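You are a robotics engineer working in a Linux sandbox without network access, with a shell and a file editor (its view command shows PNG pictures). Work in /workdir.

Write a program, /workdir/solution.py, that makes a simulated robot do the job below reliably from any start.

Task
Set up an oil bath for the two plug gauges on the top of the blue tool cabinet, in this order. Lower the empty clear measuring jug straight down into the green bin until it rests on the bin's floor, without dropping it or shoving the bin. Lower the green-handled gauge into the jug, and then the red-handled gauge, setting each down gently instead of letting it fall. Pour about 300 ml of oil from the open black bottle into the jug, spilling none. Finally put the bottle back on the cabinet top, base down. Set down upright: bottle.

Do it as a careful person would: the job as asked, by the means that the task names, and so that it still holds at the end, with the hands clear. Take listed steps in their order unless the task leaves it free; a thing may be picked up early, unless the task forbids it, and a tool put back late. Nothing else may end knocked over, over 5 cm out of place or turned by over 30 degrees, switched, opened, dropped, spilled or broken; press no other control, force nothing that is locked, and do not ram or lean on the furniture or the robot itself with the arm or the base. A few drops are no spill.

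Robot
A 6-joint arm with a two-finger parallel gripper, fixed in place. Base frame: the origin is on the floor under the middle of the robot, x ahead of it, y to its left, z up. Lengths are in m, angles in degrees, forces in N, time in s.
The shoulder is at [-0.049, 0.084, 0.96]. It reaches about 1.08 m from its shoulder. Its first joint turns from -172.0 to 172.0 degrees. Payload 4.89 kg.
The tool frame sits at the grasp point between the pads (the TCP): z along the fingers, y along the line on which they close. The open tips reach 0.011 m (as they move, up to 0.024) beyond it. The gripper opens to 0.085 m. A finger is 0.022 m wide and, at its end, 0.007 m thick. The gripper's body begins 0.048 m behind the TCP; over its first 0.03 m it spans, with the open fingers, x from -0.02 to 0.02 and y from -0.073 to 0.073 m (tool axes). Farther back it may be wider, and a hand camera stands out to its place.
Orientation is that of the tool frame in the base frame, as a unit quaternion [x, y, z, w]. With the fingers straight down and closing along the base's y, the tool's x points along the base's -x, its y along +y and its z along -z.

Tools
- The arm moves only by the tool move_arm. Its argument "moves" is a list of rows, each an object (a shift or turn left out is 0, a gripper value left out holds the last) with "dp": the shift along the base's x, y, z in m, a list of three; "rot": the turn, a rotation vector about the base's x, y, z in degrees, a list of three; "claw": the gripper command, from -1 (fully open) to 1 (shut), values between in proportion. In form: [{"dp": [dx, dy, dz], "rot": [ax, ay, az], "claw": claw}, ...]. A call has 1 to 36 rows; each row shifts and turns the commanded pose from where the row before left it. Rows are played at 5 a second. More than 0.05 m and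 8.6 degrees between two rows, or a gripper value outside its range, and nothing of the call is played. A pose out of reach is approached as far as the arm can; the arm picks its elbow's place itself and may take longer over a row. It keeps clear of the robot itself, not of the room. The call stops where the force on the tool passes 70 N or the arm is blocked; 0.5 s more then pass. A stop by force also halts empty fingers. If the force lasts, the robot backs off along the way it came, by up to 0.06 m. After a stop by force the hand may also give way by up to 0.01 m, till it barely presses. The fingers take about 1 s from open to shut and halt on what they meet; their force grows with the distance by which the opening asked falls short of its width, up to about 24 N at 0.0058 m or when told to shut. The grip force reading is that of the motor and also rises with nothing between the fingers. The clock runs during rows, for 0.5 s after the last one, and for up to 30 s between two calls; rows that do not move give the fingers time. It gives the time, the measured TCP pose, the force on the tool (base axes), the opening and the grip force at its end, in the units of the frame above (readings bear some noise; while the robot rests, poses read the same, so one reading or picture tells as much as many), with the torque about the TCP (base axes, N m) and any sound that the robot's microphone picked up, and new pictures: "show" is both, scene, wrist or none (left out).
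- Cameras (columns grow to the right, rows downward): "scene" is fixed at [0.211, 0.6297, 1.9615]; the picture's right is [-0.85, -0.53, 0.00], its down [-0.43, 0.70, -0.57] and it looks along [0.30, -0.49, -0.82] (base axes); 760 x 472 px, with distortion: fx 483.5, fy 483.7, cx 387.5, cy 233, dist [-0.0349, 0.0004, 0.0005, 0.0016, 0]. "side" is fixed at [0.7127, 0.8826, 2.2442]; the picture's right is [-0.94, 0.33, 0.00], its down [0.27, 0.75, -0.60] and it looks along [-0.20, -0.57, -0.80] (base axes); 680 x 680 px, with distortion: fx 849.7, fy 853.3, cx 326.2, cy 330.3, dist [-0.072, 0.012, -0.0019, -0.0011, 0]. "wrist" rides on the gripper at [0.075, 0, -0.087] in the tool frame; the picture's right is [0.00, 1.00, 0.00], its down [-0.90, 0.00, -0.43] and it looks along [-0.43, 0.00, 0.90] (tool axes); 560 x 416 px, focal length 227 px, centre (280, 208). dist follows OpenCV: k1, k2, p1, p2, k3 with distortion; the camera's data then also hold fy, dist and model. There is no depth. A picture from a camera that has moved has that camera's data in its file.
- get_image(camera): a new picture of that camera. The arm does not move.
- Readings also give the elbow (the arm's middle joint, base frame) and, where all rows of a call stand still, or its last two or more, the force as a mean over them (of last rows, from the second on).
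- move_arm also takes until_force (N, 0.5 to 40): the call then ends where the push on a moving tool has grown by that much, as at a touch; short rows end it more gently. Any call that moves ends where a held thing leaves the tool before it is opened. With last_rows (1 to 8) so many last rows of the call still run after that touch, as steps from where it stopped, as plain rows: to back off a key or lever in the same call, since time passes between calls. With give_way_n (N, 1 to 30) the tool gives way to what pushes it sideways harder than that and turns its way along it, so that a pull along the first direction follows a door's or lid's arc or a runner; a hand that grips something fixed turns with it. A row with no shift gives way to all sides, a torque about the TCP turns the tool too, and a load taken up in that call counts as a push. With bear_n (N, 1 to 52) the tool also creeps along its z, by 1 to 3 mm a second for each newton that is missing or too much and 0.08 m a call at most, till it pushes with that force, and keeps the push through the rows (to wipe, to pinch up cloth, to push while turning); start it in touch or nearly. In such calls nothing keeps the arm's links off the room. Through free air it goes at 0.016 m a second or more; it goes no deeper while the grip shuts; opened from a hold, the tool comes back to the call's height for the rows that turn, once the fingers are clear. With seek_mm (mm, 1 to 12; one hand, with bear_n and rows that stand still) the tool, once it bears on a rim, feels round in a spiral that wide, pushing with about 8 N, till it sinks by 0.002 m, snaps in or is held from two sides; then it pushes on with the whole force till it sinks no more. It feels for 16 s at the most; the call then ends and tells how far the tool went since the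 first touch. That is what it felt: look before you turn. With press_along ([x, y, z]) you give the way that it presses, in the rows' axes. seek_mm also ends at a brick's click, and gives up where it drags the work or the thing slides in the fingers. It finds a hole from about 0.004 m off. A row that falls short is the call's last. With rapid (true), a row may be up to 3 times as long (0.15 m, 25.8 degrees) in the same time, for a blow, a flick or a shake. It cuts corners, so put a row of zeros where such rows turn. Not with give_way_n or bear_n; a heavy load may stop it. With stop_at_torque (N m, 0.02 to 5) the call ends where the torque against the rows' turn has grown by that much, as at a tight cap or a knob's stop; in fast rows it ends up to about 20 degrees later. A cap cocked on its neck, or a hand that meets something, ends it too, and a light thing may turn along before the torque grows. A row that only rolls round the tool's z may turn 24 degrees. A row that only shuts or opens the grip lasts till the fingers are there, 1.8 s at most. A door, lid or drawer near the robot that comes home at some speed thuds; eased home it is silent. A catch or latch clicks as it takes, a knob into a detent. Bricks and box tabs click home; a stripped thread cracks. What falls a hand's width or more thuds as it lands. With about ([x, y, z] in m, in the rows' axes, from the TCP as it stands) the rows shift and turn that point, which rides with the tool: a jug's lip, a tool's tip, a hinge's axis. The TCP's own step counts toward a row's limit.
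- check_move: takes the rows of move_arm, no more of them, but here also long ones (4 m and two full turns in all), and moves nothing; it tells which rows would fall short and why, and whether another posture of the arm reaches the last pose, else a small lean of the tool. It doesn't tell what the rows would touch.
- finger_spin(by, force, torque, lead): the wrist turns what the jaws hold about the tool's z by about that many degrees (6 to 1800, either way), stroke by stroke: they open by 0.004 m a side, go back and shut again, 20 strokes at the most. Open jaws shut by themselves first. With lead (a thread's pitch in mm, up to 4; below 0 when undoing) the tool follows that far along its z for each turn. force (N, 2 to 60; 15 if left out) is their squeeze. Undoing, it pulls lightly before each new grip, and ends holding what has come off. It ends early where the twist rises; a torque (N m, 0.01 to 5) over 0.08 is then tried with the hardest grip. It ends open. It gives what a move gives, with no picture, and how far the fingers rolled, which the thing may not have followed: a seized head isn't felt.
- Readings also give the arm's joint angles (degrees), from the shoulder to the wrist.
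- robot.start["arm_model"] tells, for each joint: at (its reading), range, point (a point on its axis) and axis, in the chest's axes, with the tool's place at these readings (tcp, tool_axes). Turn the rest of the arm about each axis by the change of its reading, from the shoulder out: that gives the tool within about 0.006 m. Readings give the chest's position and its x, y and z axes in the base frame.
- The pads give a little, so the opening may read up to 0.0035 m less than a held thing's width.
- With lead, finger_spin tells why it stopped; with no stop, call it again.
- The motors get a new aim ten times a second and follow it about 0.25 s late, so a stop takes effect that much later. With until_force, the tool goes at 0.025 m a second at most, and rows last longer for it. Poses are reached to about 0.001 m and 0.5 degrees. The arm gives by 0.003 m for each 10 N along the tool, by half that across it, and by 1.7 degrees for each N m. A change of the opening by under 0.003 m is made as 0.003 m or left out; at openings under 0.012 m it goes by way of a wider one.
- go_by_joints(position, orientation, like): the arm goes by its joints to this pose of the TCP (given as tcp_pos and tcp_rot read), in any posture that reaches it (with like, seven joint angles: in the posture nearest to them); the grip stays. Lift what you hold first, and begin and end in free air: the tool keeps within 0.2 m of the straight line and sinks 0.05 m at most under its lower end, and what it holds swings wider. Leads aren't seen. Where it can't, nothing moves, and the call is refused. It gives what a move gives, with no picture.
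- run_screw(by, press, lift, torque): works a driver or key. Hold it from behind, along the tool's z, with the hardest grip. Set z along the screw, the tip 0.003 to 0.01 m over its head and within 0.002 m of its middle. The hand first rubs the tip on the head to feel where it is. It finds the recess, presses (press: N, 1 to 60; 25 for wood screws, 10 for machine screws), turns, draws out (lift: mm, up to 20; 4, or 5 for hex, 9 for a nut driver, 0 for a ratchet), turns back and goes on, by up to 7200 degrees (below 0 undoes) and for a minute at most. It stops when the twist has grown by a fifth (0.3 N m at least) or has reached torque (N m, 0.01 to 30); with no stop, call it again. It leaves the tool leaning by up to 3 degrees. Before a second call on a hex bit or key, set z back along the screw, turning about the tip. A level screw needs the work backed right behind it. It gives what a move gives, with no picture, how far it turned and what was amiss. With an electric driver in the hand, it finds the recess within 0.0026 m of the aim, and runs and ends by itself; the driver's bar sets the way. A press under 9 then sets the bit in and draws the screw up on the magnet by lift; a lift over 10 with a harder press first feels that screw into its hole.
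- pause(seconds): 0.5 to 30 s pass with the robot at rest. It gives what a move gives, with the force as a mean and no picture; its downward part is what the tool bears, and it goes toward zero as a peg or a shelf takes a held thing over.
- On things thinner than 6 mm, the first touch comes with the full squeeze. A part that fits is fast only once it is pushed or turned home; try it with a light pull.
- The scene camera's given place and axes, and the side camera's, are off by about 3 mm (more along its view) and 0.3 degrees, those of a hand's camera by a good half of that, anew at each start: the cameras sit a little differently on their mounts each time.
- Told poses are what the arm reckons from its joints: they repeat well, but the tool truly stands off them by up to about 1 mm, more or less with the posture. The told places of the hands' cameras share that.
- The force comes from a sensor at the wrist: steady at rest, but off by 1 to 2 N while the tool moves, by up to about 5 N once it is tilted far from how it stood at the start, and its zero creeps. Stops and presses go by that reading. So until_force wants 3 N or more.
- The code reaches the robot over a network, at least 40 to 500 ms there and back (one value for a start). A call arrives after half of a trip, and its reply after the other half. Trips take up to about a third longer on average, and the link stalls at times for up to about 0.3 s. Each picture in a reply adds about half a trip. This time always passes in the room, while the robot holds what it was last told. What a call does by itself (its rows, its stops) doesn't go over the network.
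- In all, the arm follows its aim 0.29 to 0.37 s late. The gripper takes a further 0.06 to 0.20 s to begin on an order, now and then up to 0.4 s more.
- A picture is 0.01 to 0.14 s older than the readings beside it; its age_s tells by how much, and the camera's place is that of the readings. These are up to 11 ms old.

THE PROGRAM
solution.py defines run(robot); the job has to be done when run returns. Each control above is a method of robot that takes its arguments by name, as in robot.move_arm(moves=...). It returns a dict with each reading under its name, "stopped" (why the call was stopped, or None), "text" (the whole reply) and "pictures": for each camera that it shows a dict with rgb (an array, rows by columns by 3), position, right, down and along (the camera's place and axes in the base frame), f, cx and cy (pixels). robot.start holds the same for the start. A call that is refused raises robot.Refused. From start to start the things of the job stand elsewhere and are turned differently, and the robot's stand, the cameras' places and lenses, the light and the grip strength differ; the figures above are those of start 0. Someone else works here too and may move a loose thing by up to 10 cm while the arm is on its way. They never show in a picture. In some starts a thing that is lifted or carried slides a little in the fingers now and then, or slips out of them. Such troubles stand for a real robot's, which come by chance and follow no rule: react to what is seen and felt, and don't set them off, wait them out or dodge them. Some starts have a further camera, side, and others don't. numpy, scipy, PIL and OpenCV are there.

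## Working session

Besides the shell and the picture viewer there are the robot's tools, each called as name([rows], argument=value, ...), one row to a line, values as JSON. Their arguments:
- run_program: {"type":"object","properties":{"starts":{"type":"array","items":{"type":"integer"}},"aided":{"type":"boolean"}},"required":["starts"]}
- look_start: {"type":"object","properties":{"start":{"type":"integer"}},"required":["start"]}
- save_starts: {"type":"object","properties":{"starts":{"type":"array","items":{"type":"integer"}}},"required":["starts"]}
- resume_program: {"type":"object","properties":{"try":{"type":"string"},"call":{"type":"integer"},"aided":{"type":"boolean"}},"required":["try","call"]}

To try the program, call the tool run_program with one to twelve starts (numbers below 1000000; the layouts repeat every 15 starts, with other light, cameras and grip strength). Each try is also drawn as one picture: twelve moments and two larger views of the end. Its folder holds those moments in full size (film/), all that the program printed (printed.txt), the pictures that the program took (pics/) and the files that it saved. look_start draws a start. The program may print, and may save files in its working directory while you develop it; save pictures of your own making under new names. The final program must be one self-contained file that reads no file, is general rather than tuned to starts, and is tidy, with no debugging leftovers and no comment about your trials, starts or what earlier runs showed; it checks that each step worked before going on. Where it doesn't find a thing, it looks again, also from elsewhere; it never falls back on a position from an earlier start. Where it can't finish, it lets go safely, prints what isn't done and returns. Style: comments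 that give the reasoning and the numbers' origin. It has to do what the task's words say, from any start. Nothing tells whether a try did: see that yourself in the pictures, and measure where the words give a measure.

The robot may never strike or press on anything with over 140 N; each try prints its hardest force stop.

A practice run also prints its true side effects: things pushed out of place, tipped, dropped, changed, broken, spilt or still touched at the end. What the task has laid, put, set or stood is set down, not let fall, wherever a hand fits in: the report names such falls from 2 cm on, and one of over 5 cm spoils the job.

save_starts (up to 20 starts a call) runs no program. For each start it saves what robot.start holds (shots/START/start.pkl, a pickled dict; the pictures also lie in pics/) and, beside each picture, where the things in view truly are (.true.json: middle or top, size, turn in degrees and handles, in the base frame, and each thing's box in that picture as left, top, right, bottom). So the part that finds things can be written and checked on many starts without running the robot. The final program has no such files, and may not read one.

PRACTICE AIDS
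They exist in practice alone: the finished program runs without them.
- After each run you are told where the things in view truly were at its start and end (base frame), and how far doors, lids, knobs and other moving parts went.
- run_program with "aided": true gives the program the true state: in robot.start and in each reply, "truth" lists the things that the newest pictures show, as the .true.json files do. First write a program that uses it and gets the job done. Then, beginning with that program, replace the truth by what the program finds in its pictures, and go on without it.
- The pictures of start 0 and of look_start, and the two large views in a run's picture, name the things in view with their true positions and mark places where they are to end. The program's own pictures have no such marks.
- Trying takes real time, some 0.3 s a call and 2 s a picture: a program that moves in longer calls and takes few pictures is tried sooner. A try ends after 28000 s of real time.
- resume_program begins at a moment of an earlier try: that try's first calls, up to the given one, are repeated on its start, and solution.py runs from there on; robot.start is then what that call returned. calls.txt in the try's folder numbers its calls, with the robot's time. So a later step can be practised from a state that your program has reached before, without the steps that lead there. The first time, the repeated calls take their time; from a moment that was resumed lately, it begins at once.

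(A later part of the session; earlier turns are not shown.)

View /workdir/dev/m0.png

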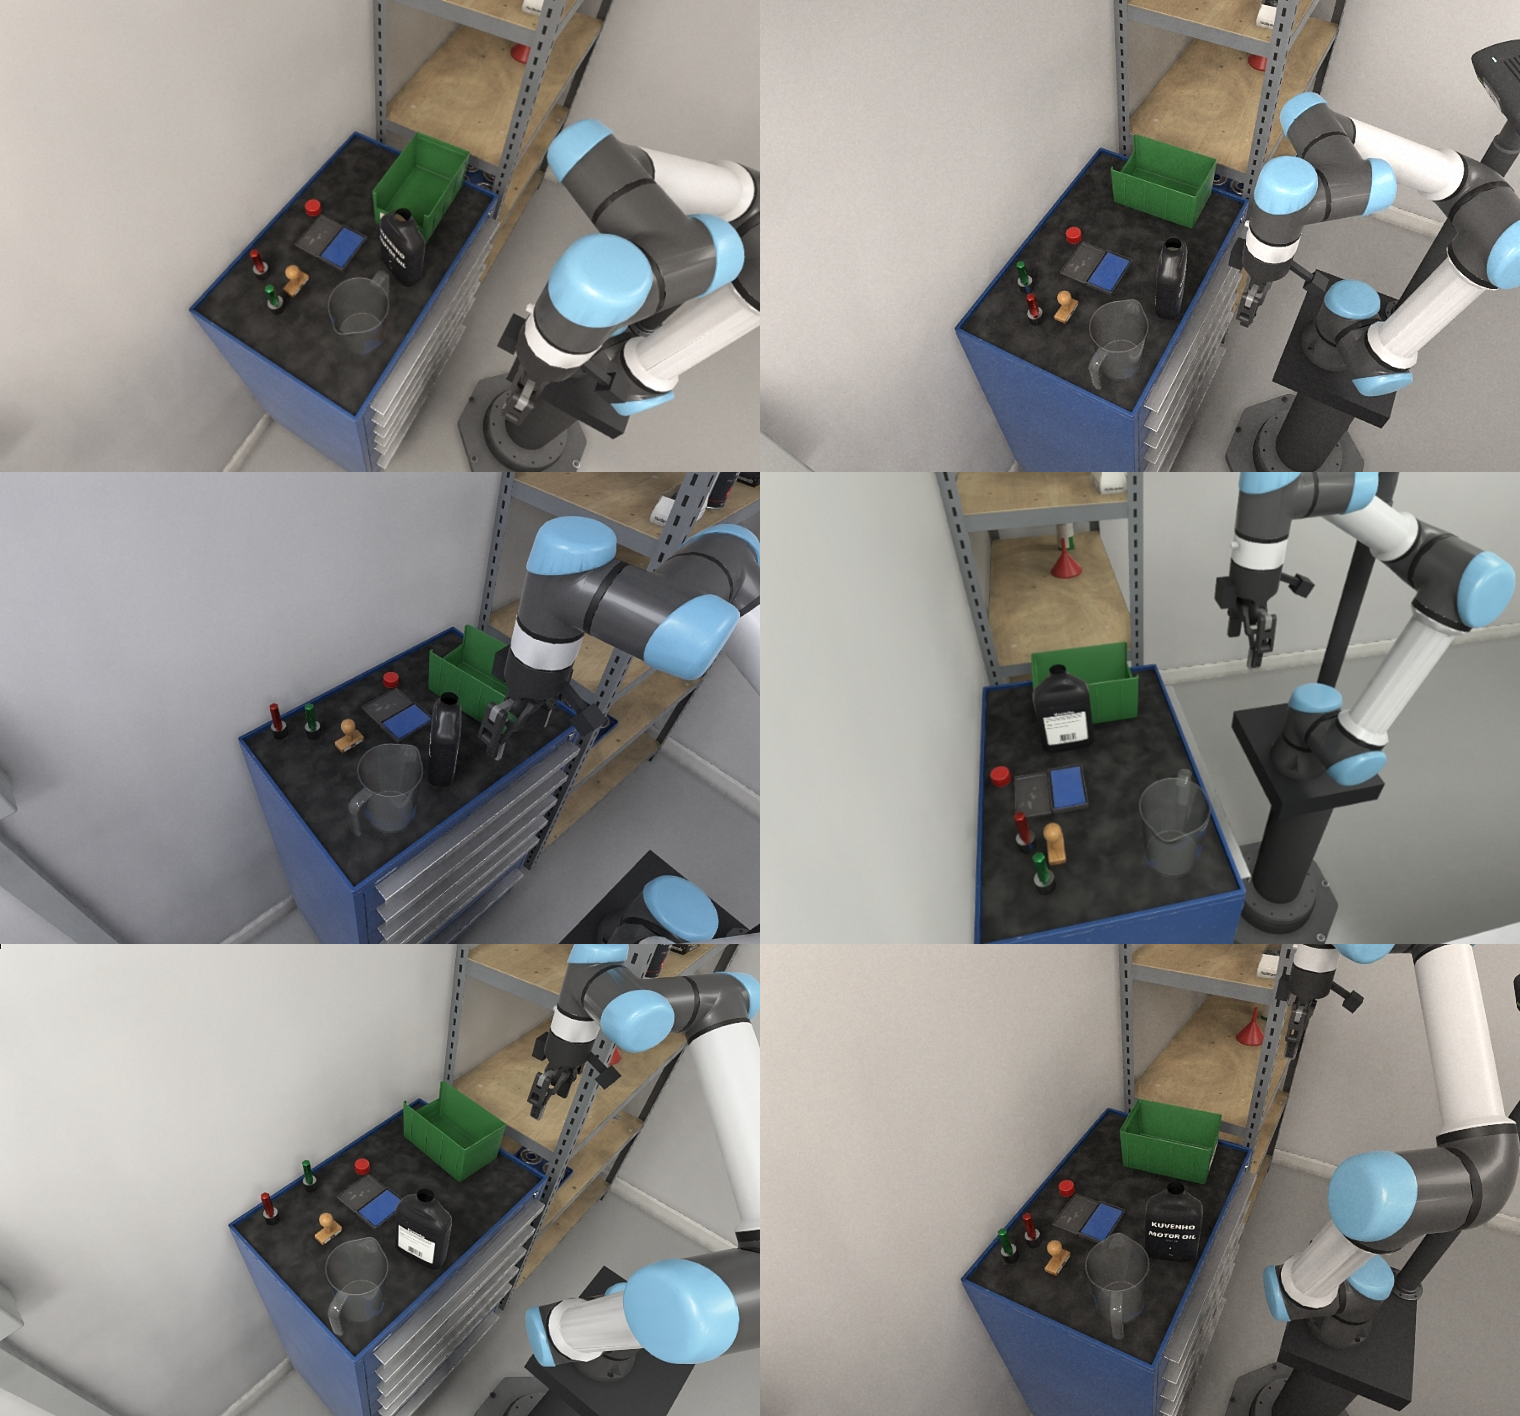

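View /workdir/dev/m1.png

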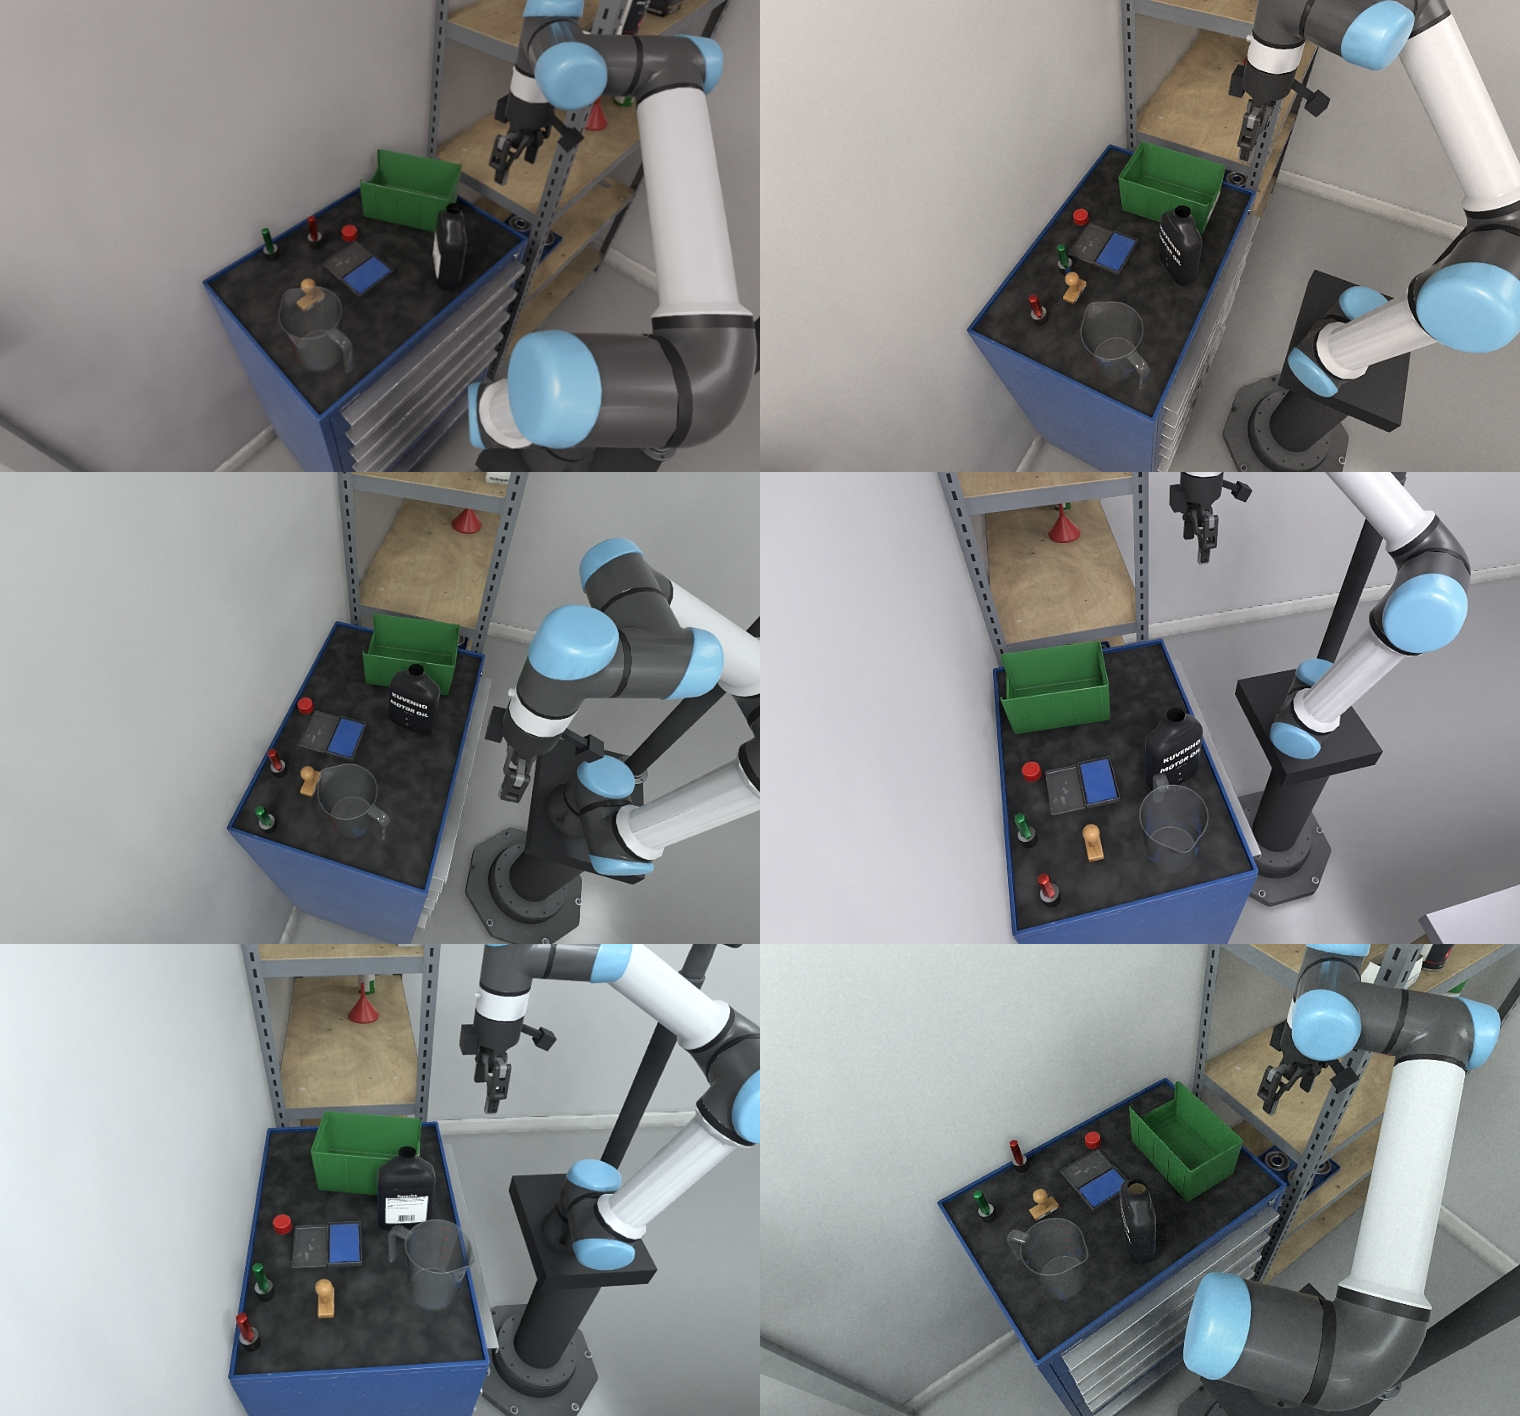

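View /workdir/dev/m2.png

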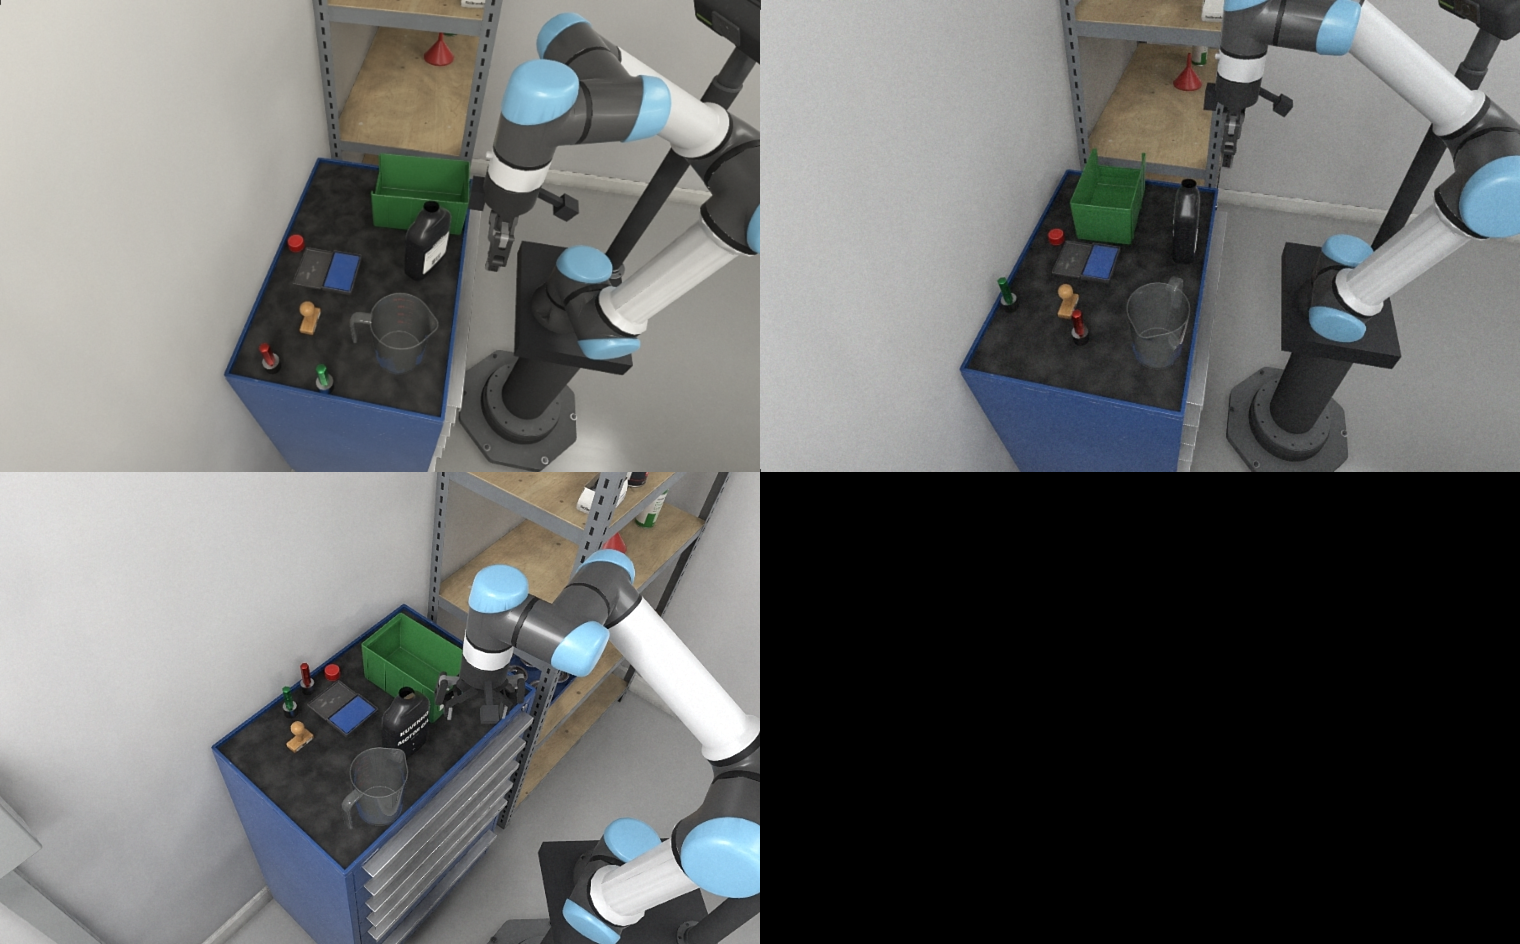

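View /workdir/dev/m3.png

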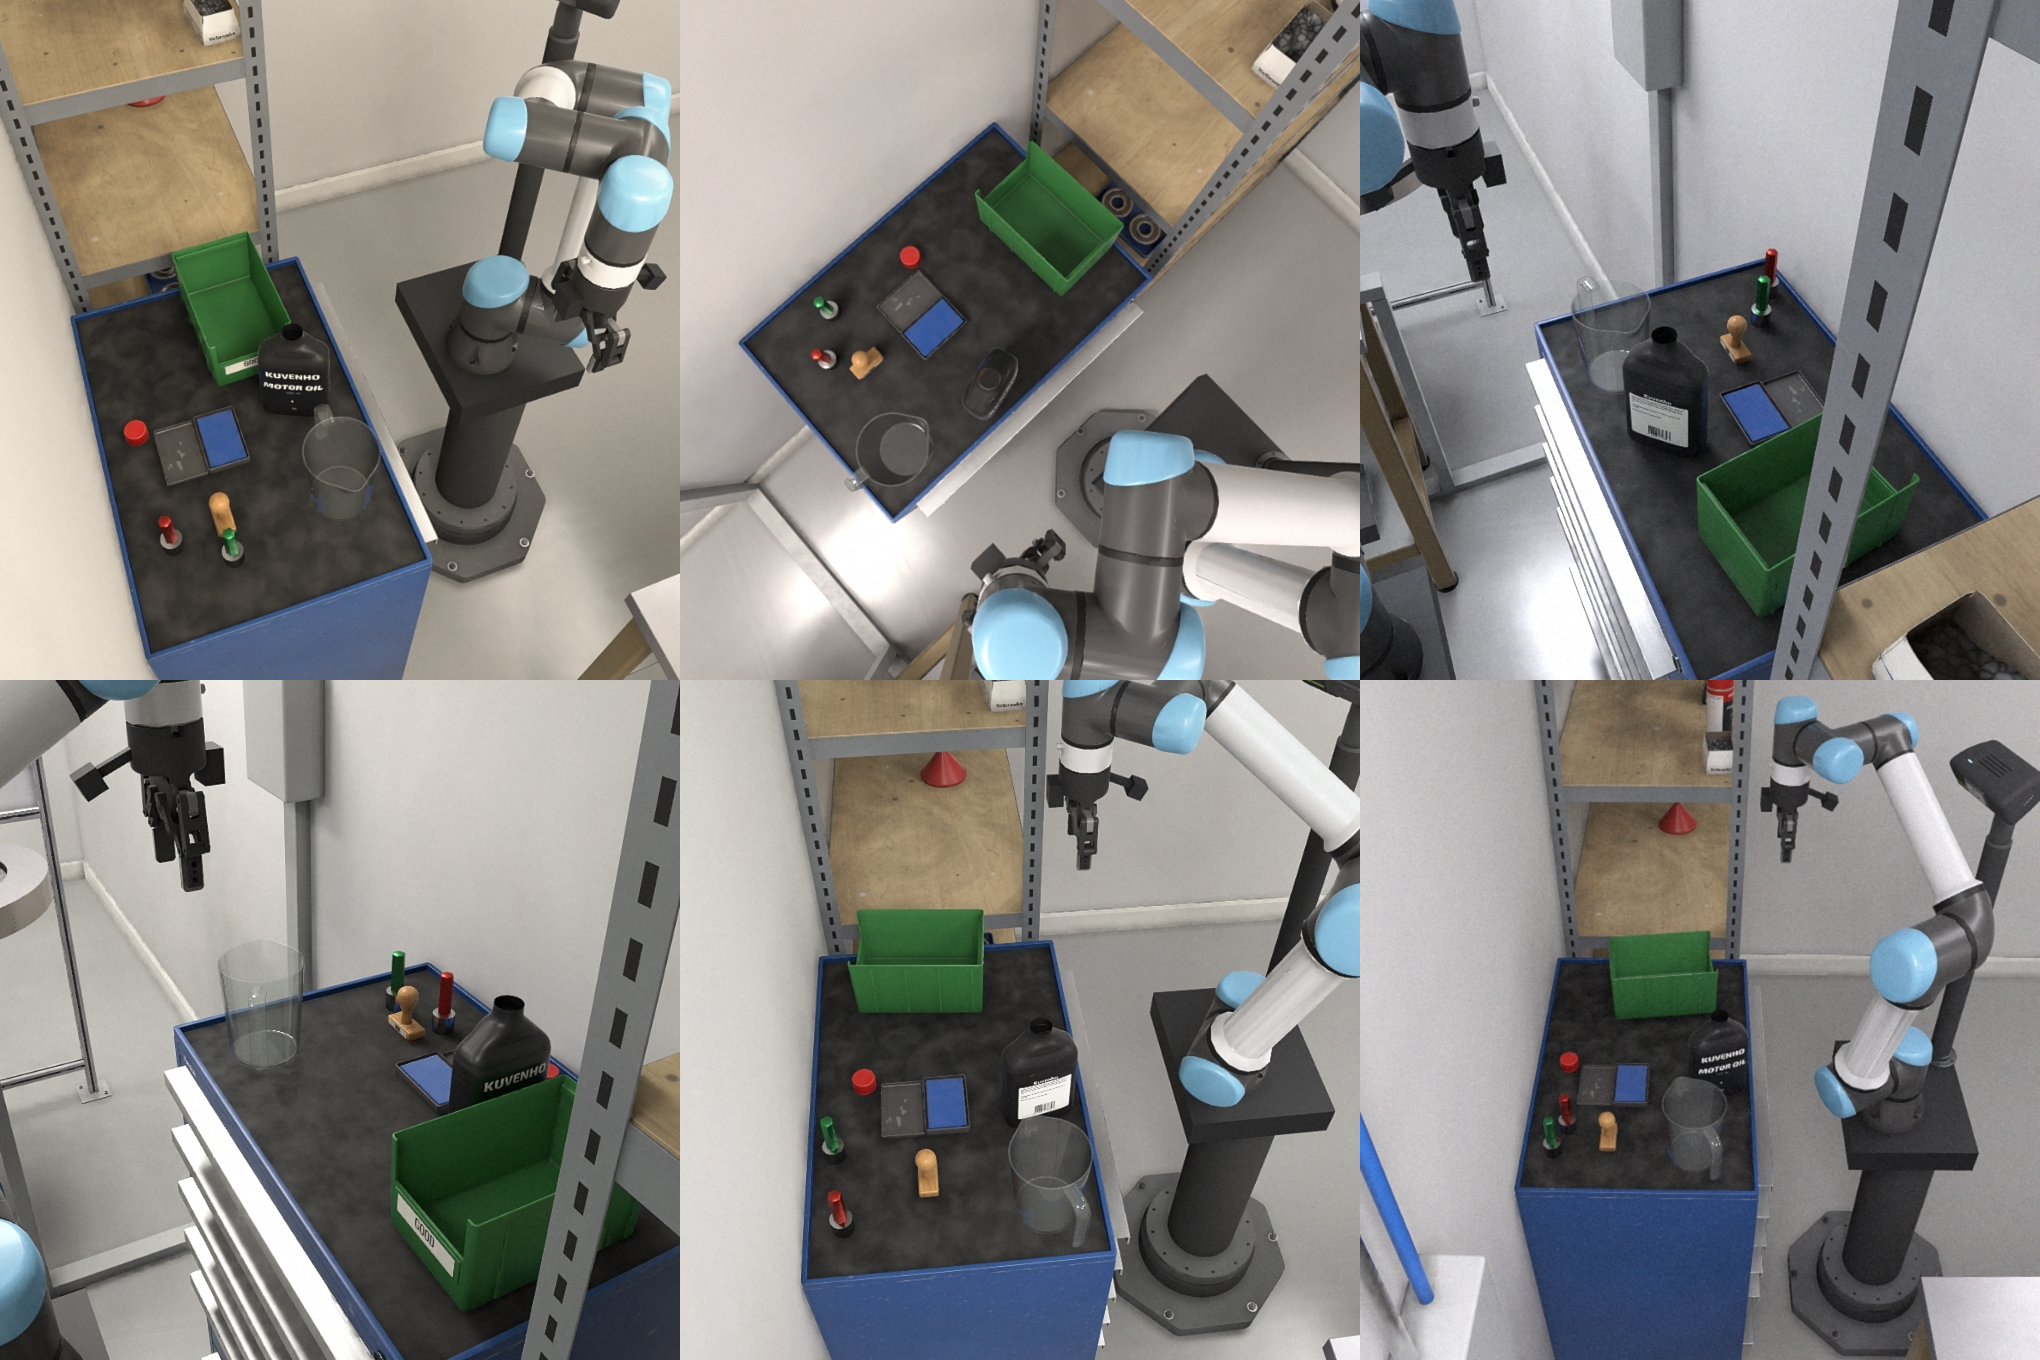

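```bash
cd /workdir; cat > dev/xlib.py <<'E'
import numpy as np, pickle, time
from scipy.spatial.transform import Rotation as Rot
DOWN=np.array([[-1.,0,0],[0,1,0],[0,0,-1]])
def Rz(d): return Rot.from_euler('z',d,degrees=True).as_matrix()
def Rv(ax,d): return Rot.from_rotvec(np.asarray(ax,float)/np.linalg.norm(ax)*np.radians(d)).as_matrix()
class A:
    def __init__(s,robot):
        s.r=robot; s.last=robot.start; s.log=[]; s.T={}; s.note(robot.start)
    def note(s,o,tag=''):
        s.last=o
        for t in (o.get('truth') or []): s.T[t['name']]=t
        s.log.append((tag,o))
        return o
    @property
    def p(s): return np.array(s.last['tcp_pos'])
    @property
    def R(s): return Rot.from_quat(s.last['tcp_rot']).as_matrix()
    def rows(s,p,R,step=0.04,ang=7.5,p0=None,R0=None):
        p0=s.p if p0 is None else p0; R0=s.R if R0 is None else R0
        d=np.array(p)-p0; rv=Rot.from_matrix(R@R0.T).as_rotvec(degrees=True)
        n=int(max(1,np.ceil(np.linalg.norm(d)/step),np.ceil(np.linalg.norm(rv)/ang)))
        return [{'dp':(d/n).tolist(),'rot':(rv/n).tolist()} for _ in range(n)]
    def go(s,p,R=None,step=0.04,ang=7.5,tag='',**k):
        R=s.R if R is None else R
        rows=s.rows(p,R,step,ang)
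        while rows:
            part,rows=rows[:36],rows[36:]
            kk=dict(k)
            if rows: kk.pop('show',None)
            o=s.note(s.r.move_arm(moves=part,**kk),tag)
            if o['stopped']: print('STOPPED',o['stopped']); break
        print(tag,'t',o['time_s'],'err mm',np.round((s.p-p)*1000,1),'deg',np.round(Rot.from_matrix(s.R@R.T).as_rotvec(degrees=True),1),'q',o['joint angles'],'F',o['ft_force'])
        return o
    def claw(s,c,n=2,tag='',**k):
        o=s.note(s.r.move_arm(moves=[{'claw':c}]+[{}]*(n-1),**k),tag); print('claw',c,o['opening'],o['grip_force'],o['ft_force'],o['torque']); return o
    def pic(s,cam,tag=''):
        o=s.r.get_image(camera=cam); s.log.append((tag,o)); 
        for t in (o.get('truth') or []): s.T[t['name']]=t
        return o
    def pause(s,t,tag=''):
        o=s.note(s.r.pause(seconds=t),tag); print('pause',tag,o['time_s'],o['ft_force'],o['torque']); return o
    def save(s): pickle.dump([(t,dict(o)) for t,o in s.log],open('log.pkl','wb'))
E
cat > dev/x1.py <<'E'
def run(robot):
    a=A(robot)
    print(robot.start['truth'])
    T=a.T
    o=a.go([0.45,0.25,1.42],DOWN,tag='over',show='both')
    print(o['text']); print(o.keys())
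    jug=np.array(T['measuring jug']['centre']); bot=np.array(T['motor oil bottle']['centre']); b=np.array(T['parts bin']['centre']); g=np.array(T['green plug gauge']['centre'])
    a.go([0.62,0.12,1.42],DOWN,tag='over2',show='wrist')
    a.go([jug[0]+.075,jug[1]+.015,1.22],DOWN,tag='jug',show='wrist')
    a.go([bot[0]+.075,bot[1],1.27],DOWN,tag='bot',show='wrist')
    a.go([b[0]+.04,b[1],1.25],DOWN,tag='bin',show='wrist')
    a.go([g[0],g[1],1.25],DOWN,tag='g0')
    a.go([g[0],g[1],1.08],DOWN,tag='g',show='both')
    a.go([g[0],g[1],1.25],DOWN,tag='g0')
    # side looks
    R=Rv([0,1,0],-55)@DOWN
    a.go([0.33,0.30,1.25],DOWN,tag='back')
    a.go([0.33,0.30,1.15],R,tag='jugside',show='both')
    a.go([0.36,0.13,1.17],Rz(-20)@R,tag='botside',show='both')
    a.go([0.33,0.2,1.3],DOWN,tag='back')
    o=a.pause(2); print(o['text'])
    o=robot.check_move(moves=[{'dp':[0.1,0,0]},{'dp':[0.9,0,0]}]); print(o)
    o=a.pic('side'); print(o.keys(), o['text'])
    a.save()
E
cat dev/xlib.py dev/x1.py > solution.py
```

```text
(no output)
```

run_program(starts=[0], aided=true)

```text
start 0: the program ran to its end; ended at 36 s after 15 calls; force stops 0; side effects: none; picture: runs/002_start0/film.png
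truly, at the start (base frame, m): measuring jug middle [0.484, 0.28, 1.032], turned -90.0 degrees; parts bin middle [0.555, -0.091, 1.022], turned -178.0 degrees; green plug gauge middle [0.681, 0.345, 1.008], turned 97.0 degrees; red plug gauge middle [0.767, 0.294, 1.008], turned 8.0 degrees; motor oil bottle middle [0.498, 0.104, 1.071], turned 157.0 degrees; tool cabinet top top [0.618, 0.12, 0.96], turned -90.0 degrees
truly, at the end (base frame, m): measuring jug middle [0.484, 0.28, 1.032], turned -90.0 degrees; parts bin middle [0.555, -0.091, 1.022], turned -178.0 degrees; green plug gauge middle [0.681, 0.345, 1.008], turned 97.0 degrees; red plug gauge middle [0.767, 0.294, 1.008], turned 8.0 degrees; motor oil bottle middle [0.498, 0.104, 1.071], turned 157.0 degrees; tool cabinet top top [0.618, 0.12, 0.96], turned -90.0 degrees
truly, parts that move: top tool cabinet drawer slides from 0 (shut) to 375 (open) mm: 0 at the start, 0 to 0 on the way, 0 at the end; second tool cabinet drawer slides from 0 (shut) to 375 (open) mm: 0 at the start, 0 to 0 on the way, 0 at the end
 20.8 err mm [0.2 1.1 0.2] deg [0.  0.1 0. ] q [18.3, 29.1, 0.0, 62.2, 91.2, 90.0, 18.2] F [-0.4, -0.3, -0.1]
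g0 t 23.3 err mm [-0.2  0.2  0.4] deg [ 0.1 -0.3 -0.5] q [18.2, 36.7, 0.0, 24.2, 61.2, 90.1, 18.7] F [-0.3, -0.3, 0.0]
back t 26.2 err mm [-0.5 -0.4 -0.3] deg [ 0.1 -0.2  0. ] q [28.6, -12.9, 0.0, 85.5, 72.8, 90.0, 28.6] F [-0.4, 0.2, -0.1]
jugside t 27.8 err mm [ 0.5  0.4 65.5] deg [-0.2 36.6 -0.1] q [35.2, -20.9, 0.0, 101.7, 96.0, 100.6, 33.9] F [0.4, -0.6, 1.1]
botside t 29.5 err mm [-29.1 169.4  45.6] deg [ 6.  35.6 19.2] q [35.4, -21.1, 0.0, 102.2, 96.7, 101.2, 33.9] F [0.5, -0.5, 1.4]
back t 31.9 err mm [-0.5  0.4 -0.3] deg [0.5 0.  0.2] q [12.8, -19.4, 0.0, 81.9, 62.6, 89.5, 12.6] F [-0.2, 0.0, 0.3]
pause  34.8 [0.0, 0.3, 0.2] [-0.05, 0.0, -0.02]
time_s: 34.8
tcp_pos: [0.3296, 0.2001, 1.3]
tcp_rot: [-0.002, 1.0, 0.003, -0.002]
ft_force: [0.0, 0.3, 0.2]
mean force: [0.03, 0.24, 0.16]
torque: [-0.05, 0.0, -0.02]
opening: 0.0851
grip_force: 0.1
joint angles: [12.8, -19.2, 0.0, 81.7, 62.4, 89.7, 12.7]
elbow: [-0.0781, -0.0239, 1.3609]
chest position: [-0.0, -0.0001, 0.9599]
chest axes: [[1.0, 0.0, 0.0], [0.0, 1.0, 0.0], [0.0, 0.0, 1.0]]
{'stopped': None, 'text': 'would fall short: row 2 (row 2: joint 3 at its end (1 is at the shoulder); short by 0.611 m and 0.0 degrees; no clear posture reaches the last pose from here)', 'would fall short': 'row 2 (row 2: joint 3 at its end (1 is at the shoulder); short by 0.611 m and 0.0 degrees; no clear posture reaches the last pose from here)', 'truth': [{'name': 'measuring jug', 'centre': [0.484, 0.28, 1.032], 'size': [0.173, 0.12, 0.145], 'yaw': -90.0, 'tilt': 0, 'foot_top_z': [0.96, 1.105], 'handles': [[0.484, 0.2, 1.04]]}, {'name': 'parts bin', 'centre': [0.555, -0.091, 1.022], 'size': [0.15, 0.235, 0.125], 'yaw': -178.0, 'tilt': 0, 'foot_top_z': [0.96, 1.085], 'handles': [[0.55, 0.023, 1.025]]}, {'name': 'green plug gauge', 'centre':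 [0.681, 0.345, 1.008], 'size': [0.034, 0.034, 0.097], 'yaw': 97.0, 'tilt': 0, 'foot_top_z': [0.96, 1.057]}, {'name': 'red plug gauge', 'centre': [0.767, 0.294, 1.008], 'size': [0.034, 0.034, 0.097], 'yaw': 8.0, 'tilt': 0, 'foot_top_z': [0.96, 1.057]}, {'name': 'motor oil bottle', 'centre': [0.498, 0.104, 1.071], 'size': [0.117, 0.058, 0.223], 'yaw': 157.0, 'tilt': 0, 'foot_top_z': [0.96, 1.183]}, {'name': 'tool cabinet top', 'top': [0.618, 0.12, 0.96], 'size': [0.656, 0.436], 'yaw': -90.0}], 'pictures': {}}
dict_keys(['stopped', 'text', 'taken', 'truth', 'pictures']) taken
```

```bash
cd /workdir; ls runs/002_start0 runs/002_start0/pics; head -c 2500 runs/002_start0/printed.txt | tail -c 1700; cat runs/002_start0/calls.txt | cut -c1-200; cat > dev/mp.py <<'E'
import sys,cv2,numpy as np
# montage: out cols scale files...
out,cols,sc=sys.argv[1],int(sys.argv[2]),float(sys.argv[3])
ims=[cv2.resize(cv2.imread(f),None,fx=sc,fy=sc,interpolation=cv2.INTER_CUBIC if sc>1 else cv2.INTER_AREA) for f in sys.argv[4:]]
h=max(i.shape[0] for i in ims); w=max(i.shape[1] for i in ims)
rows=(len(ims)+cols-1)//cols
M=np.zeros((rows*h,cols*w,3),np.uint8)
for k,i in enumerate(ims):
    cv2.putText(i,sys.argv[4+k].split('/')[-1],(4,14),0,0.5,(0,255,255),1)
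    M[k//cols*h:k//cols*h+i.shape[0],k%cols*w:k%cols*w+i.shape[1]]=i
cv2.imwrite(out,M)
E
python3 dev/mp.py dev/m.png 2 1.4 $(ls runs/002_start0/pics/*wrist.png | head -7 | tail -6)
```

```text
runs/002_start0:
calls.txt
film
film.png
log.pkl
pics
printed.txt
solution.py

runs/002_start0/pics:
000_scene.json
000_scene.png
000_side.json
000_side.png
000_wrist.json
000_wrist.png
001_scene.json
001_scene.png
001_wrist.json
001_wrist.png
002_wrist.json
002_wrist.png
003_wrist.json
003_wrist.png
005_wrist.json
005_wrist.png
006_wrist.json
006_wrist.png
009_scene.json
009_scene.png
009_wrist.json
009_wrist.png
013_scene.json
013_scene.png
013_wrist.json
013_wrist.png
014_scene.json
014_scene.png
014_wrist.json
014_wrist.png
019_side.json
019_side.png
: 'tool cabinet top', 'top': [0.618, 0.12, 0.96], 'size': [0.656, 0.436], 'yaw': -90.0}]
over t 2.7 err mm [-0.1 -1.6 -0.6] deg [0.1 0.  0. ] q [15.6, 9.5, 0.0, 34.4, 44.0, 89.9, 15.6] F [-0.3, -0.8, 0.1]
time_s: 2.7
tcp_pos: [0.4499, 0.2484, 1.4194]
tcp_rot: [0.0, 1.0, 0.001, 0.0]
ft_force: [-0.3, -0.8, 0.1]
torque: [0.08, -0.05, -0.01]
opening: 0.0851
grip_force: 0.1
joint angles: [15.6, 9.5, 0.0, 34.4, 44.0, 89.9, 15.6]
elbow: [0.126, 0.0259, 1.379]
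joints allow a turn about the tool's z of: [160.0, -190.0]
chest position: [-0.0, -0.0002, 0.9599]
chest axes: [[1.0, -0.0001, 0.0001], [0.0001, 1.0, 0.0001], [-0.0001, -0.0001, 1.0]]
dict_keys(['stopped', 'text', 'time_s', 'tcp_pos', 'tcp_rot', 'ft_force', 'torque', 'opening', 'grip_force', 'joint angles', 'elbow', "joints allow a turn about the tool's z of", 'chest position', 'chest axes', 'truth', 'pictures'])
over2 t 5.2 err mm [-44.3  34.   -1.7] deg [0.1 0.  0. ] q [2.2, 29.9, 0.0, 2.3, 32.3, 89.9, 2.2] F [0.2, -0.5, -0.2]
jug t 8.0 err mm [-0.5 -0.2  1. ] deg [-0.2 -0.2  0. ] q [17.3, 11.0, 0.0, 66.4, 77.5, 90.3, 17.3] F [-0.4, -0.8, 0.4]
bot t 10.2 err mm [-0.4 -0.3 -0.4] deg [0.2 0.  0.1] q [-3.5, 4.7, 0.0, 66.2, 70.9, 89.8, -3.5] F [0.2, -0.2, 0.1]
bin t 13.4 err mm [0.7 1.5 0.4] deg [-0.1  0.1  0.1] q [-23.7, 6.8, 0.0, 66.8, 73.6, 90.1, -23.8] F [-0.2, -0.6, 0.6]
g0 t 17.9 err mm [ 0.1 -2.4  0.5] deg [0.  0.1 0. ] q [18.0, 37.0, 0.0, 23.5, 60.4, 90.0, 17.9] F [0.0, 0.0, 0.3]
g t 20.8 err mm [0.2 1.1 0.2] deg [0.  0.1 0. ] q [18.3, 29.1, 0.0, 62.2, 91.2, 90.0, 18.2] F [-0.4, -0.3, -0.1]
g0 t 23.3 err mm [-0.2  0.2  0.4] deg [ 0.1 -0.3 -0.5] q [18.2, 36.7, 0.0, 24.2, 61.2, 90.1, 18.7] F [-0.3, -0.3, 0.0]
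back t 26.1 2.7 s move_arm
2 5.2 s move_arm
3 8.0 s move_arm
4 10.2 s move_arm
5 13.4 s move_arm
6 17.9 s move_arm
7 20.8 s move_arm
8 23.3 s move_arm
9 26.2 s move_arm
10 27.8 s move_arm
11 29.5 s move_arm
12 31.9 s move_arm
13 34.8 s pause
14 35.3 s check_move
15 35.8 s get_image
```

View /workdir/dev/m.png

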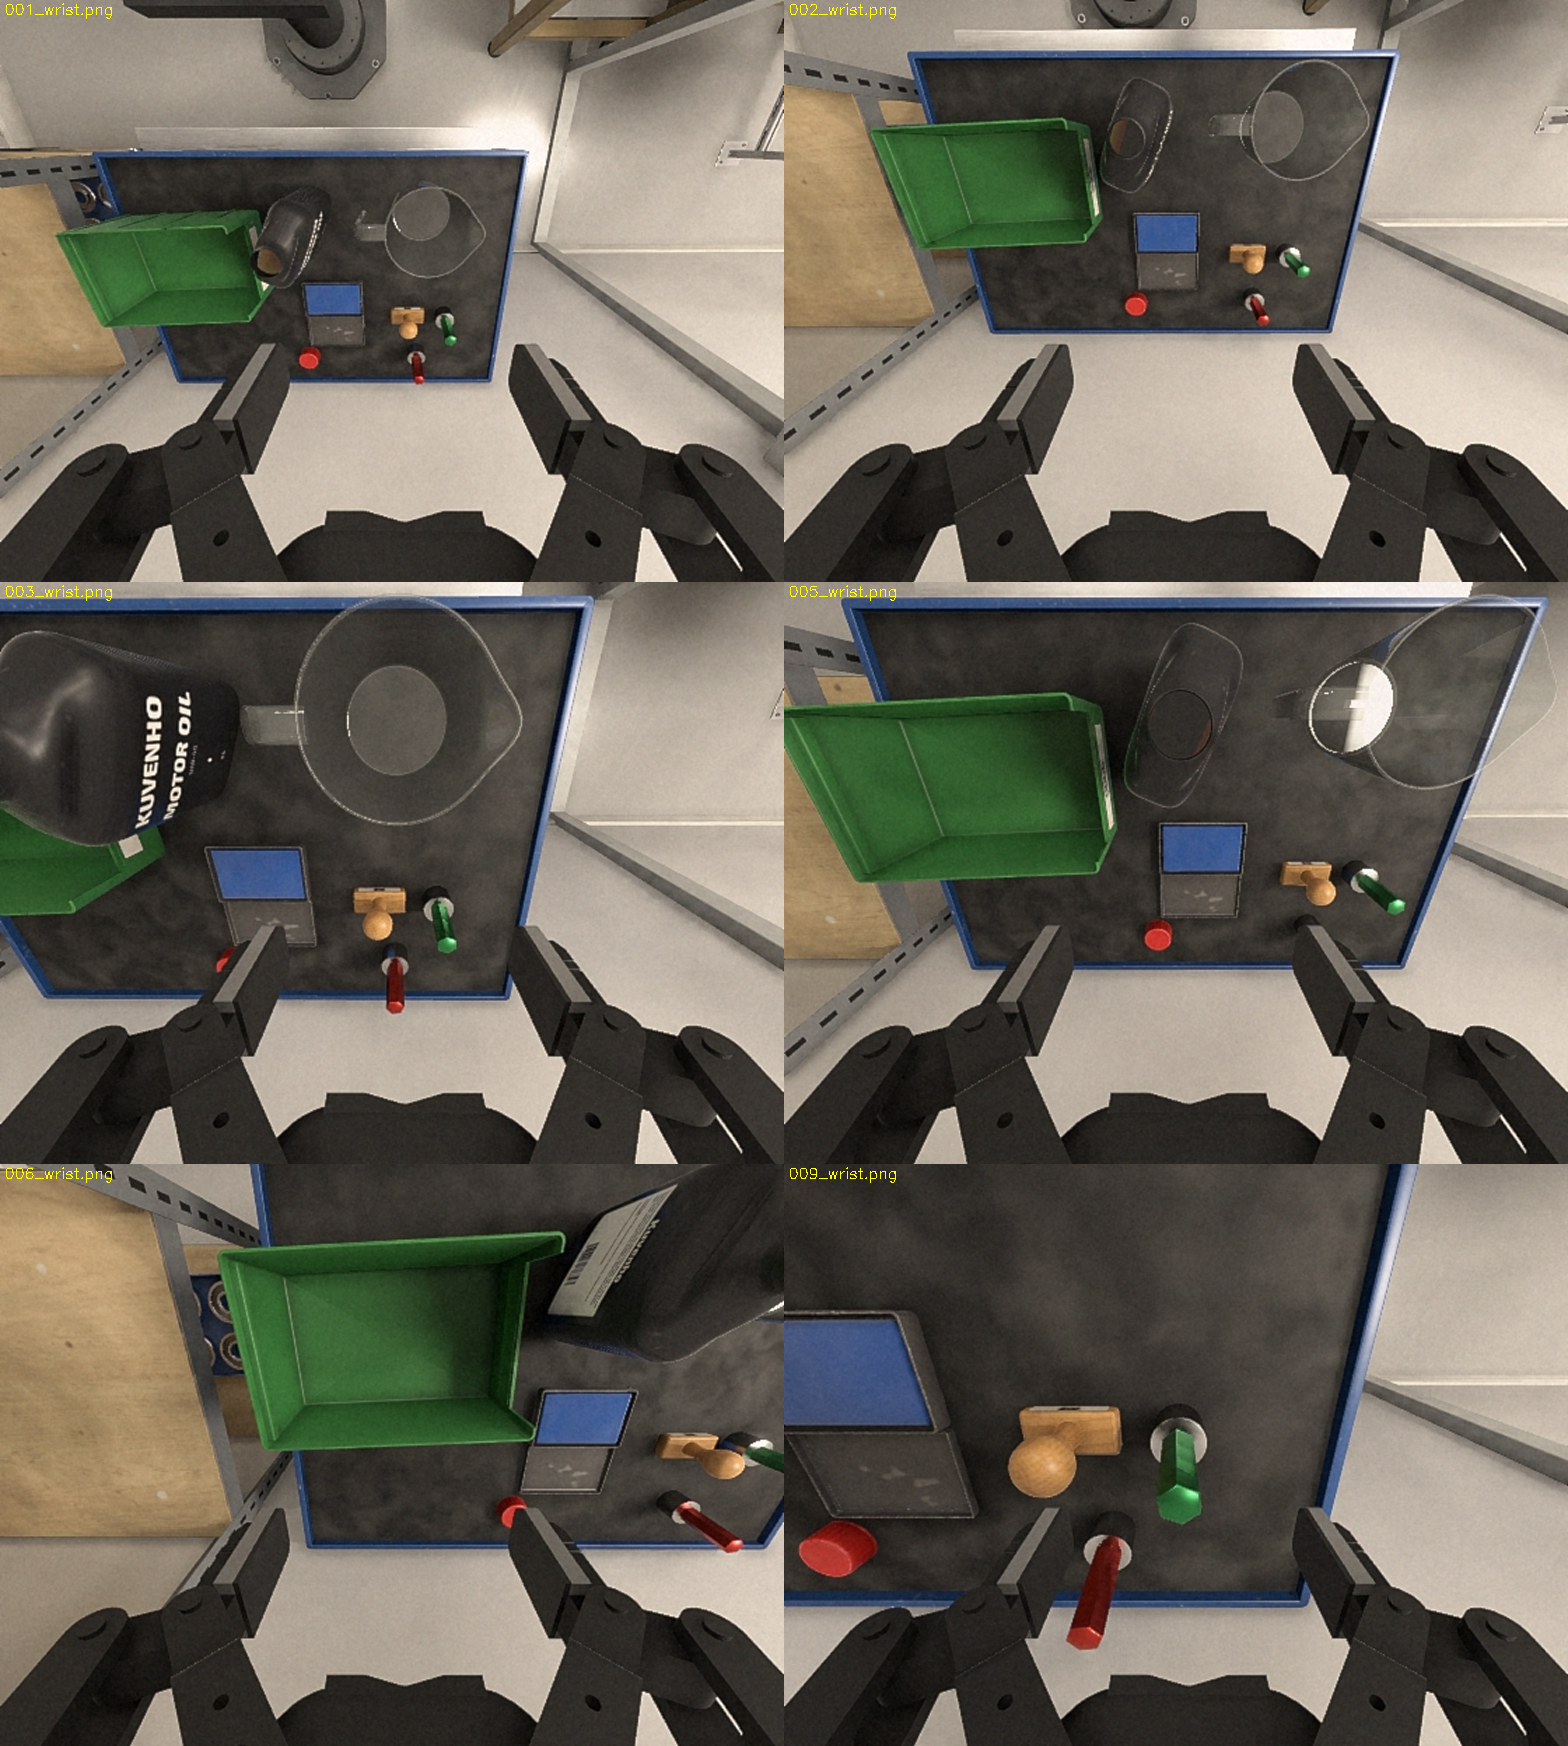

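```bash
cd /workdir; cat > dev/x2.py <<'E'
def tool(head,alpha):
    # tool pointing along heading, alpha below horizontal, camera on upper/forward side
    h=np.radians(head); al=np.radians(alpha)
    f=np.array([np.cos(h),np.sin(h),0]); u=np.array([0,0,1.])
    z=f*np.cos(al)-u*np.sin(al); x=f*np.sin(al)+u*np.cos(al)
    return np.c_[x,np.cross(z,x),z]
def chk(a,p,R,tag=''):
    o=a.r.check_move(moves=a.rows(p,R,0.1,20)); print('CHK',tag,o['text'][-230:])
def run(robot):
    a=A(robot)
    T=a.T
    bot=np.array(T['motor oil bottle']['centre'])
    a.go([0.42,0.0,1.35],DOWN,tag='over',show='both')
    chk(a,[0.33,0.30,1.15],Rv([0,1,0],-55)@DOWN,'out')
    for al in (10,20,30,45):
        chk(a,[0.47,0.05,1.15],tool(100,al),f'h100 a{al}')
        chk(a,[0.47,0.2,1.15],tool(-90,al),f'h-90 a{al}')
        chk(a,[0.5,0.1,1.1],tool(180,al),f'h180 a{al}')
        chk(a,[0.5,0.1,1.1],tool(180,180-al),f'h0low a{al}')
    R=tool(103,180-25)@Rz(0); R=tool(103,30)@Rz(180)
    a.go([0.49,0.03,1.3],tool(103,90)@Rz(180),tag='turn')
    a.go([0.495,0.04,1.2],R,tag='side',show='both')
    a.go([0.49,0.06,1.17],tool(103,30)@Rz(180),tag='side',show='both')
    a.pic('side')
    # finger shapes
    for c in (-0.5,0,0.5,1):
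        a.claw(c,3,show='wrist' if c in (0,1) else 'none')
    a.claw(-1,3)
    a.go([0.47,0.0,1.35],tool(103,90)@Rz(180),tag='turn')
    a.go([0.47,0.0,1.35],DOWN,tag='turn')
    a.go([0.47,0.3,1.35],DOWN,tag='turn')
    a.go([0.47,0.35,1.30],tool(110,90),tag='turn')
    a.go([0.52,0.3,1.25],tool(200,60),tag='jug',show='both')
    a.pic('side')
    for i in range(12): 
        o=a.pause(3); print(o['mean force'])
    a.save()
E
cat dev/xlib.py dev/x2.py > solution.py
```

```text
(no output)
```

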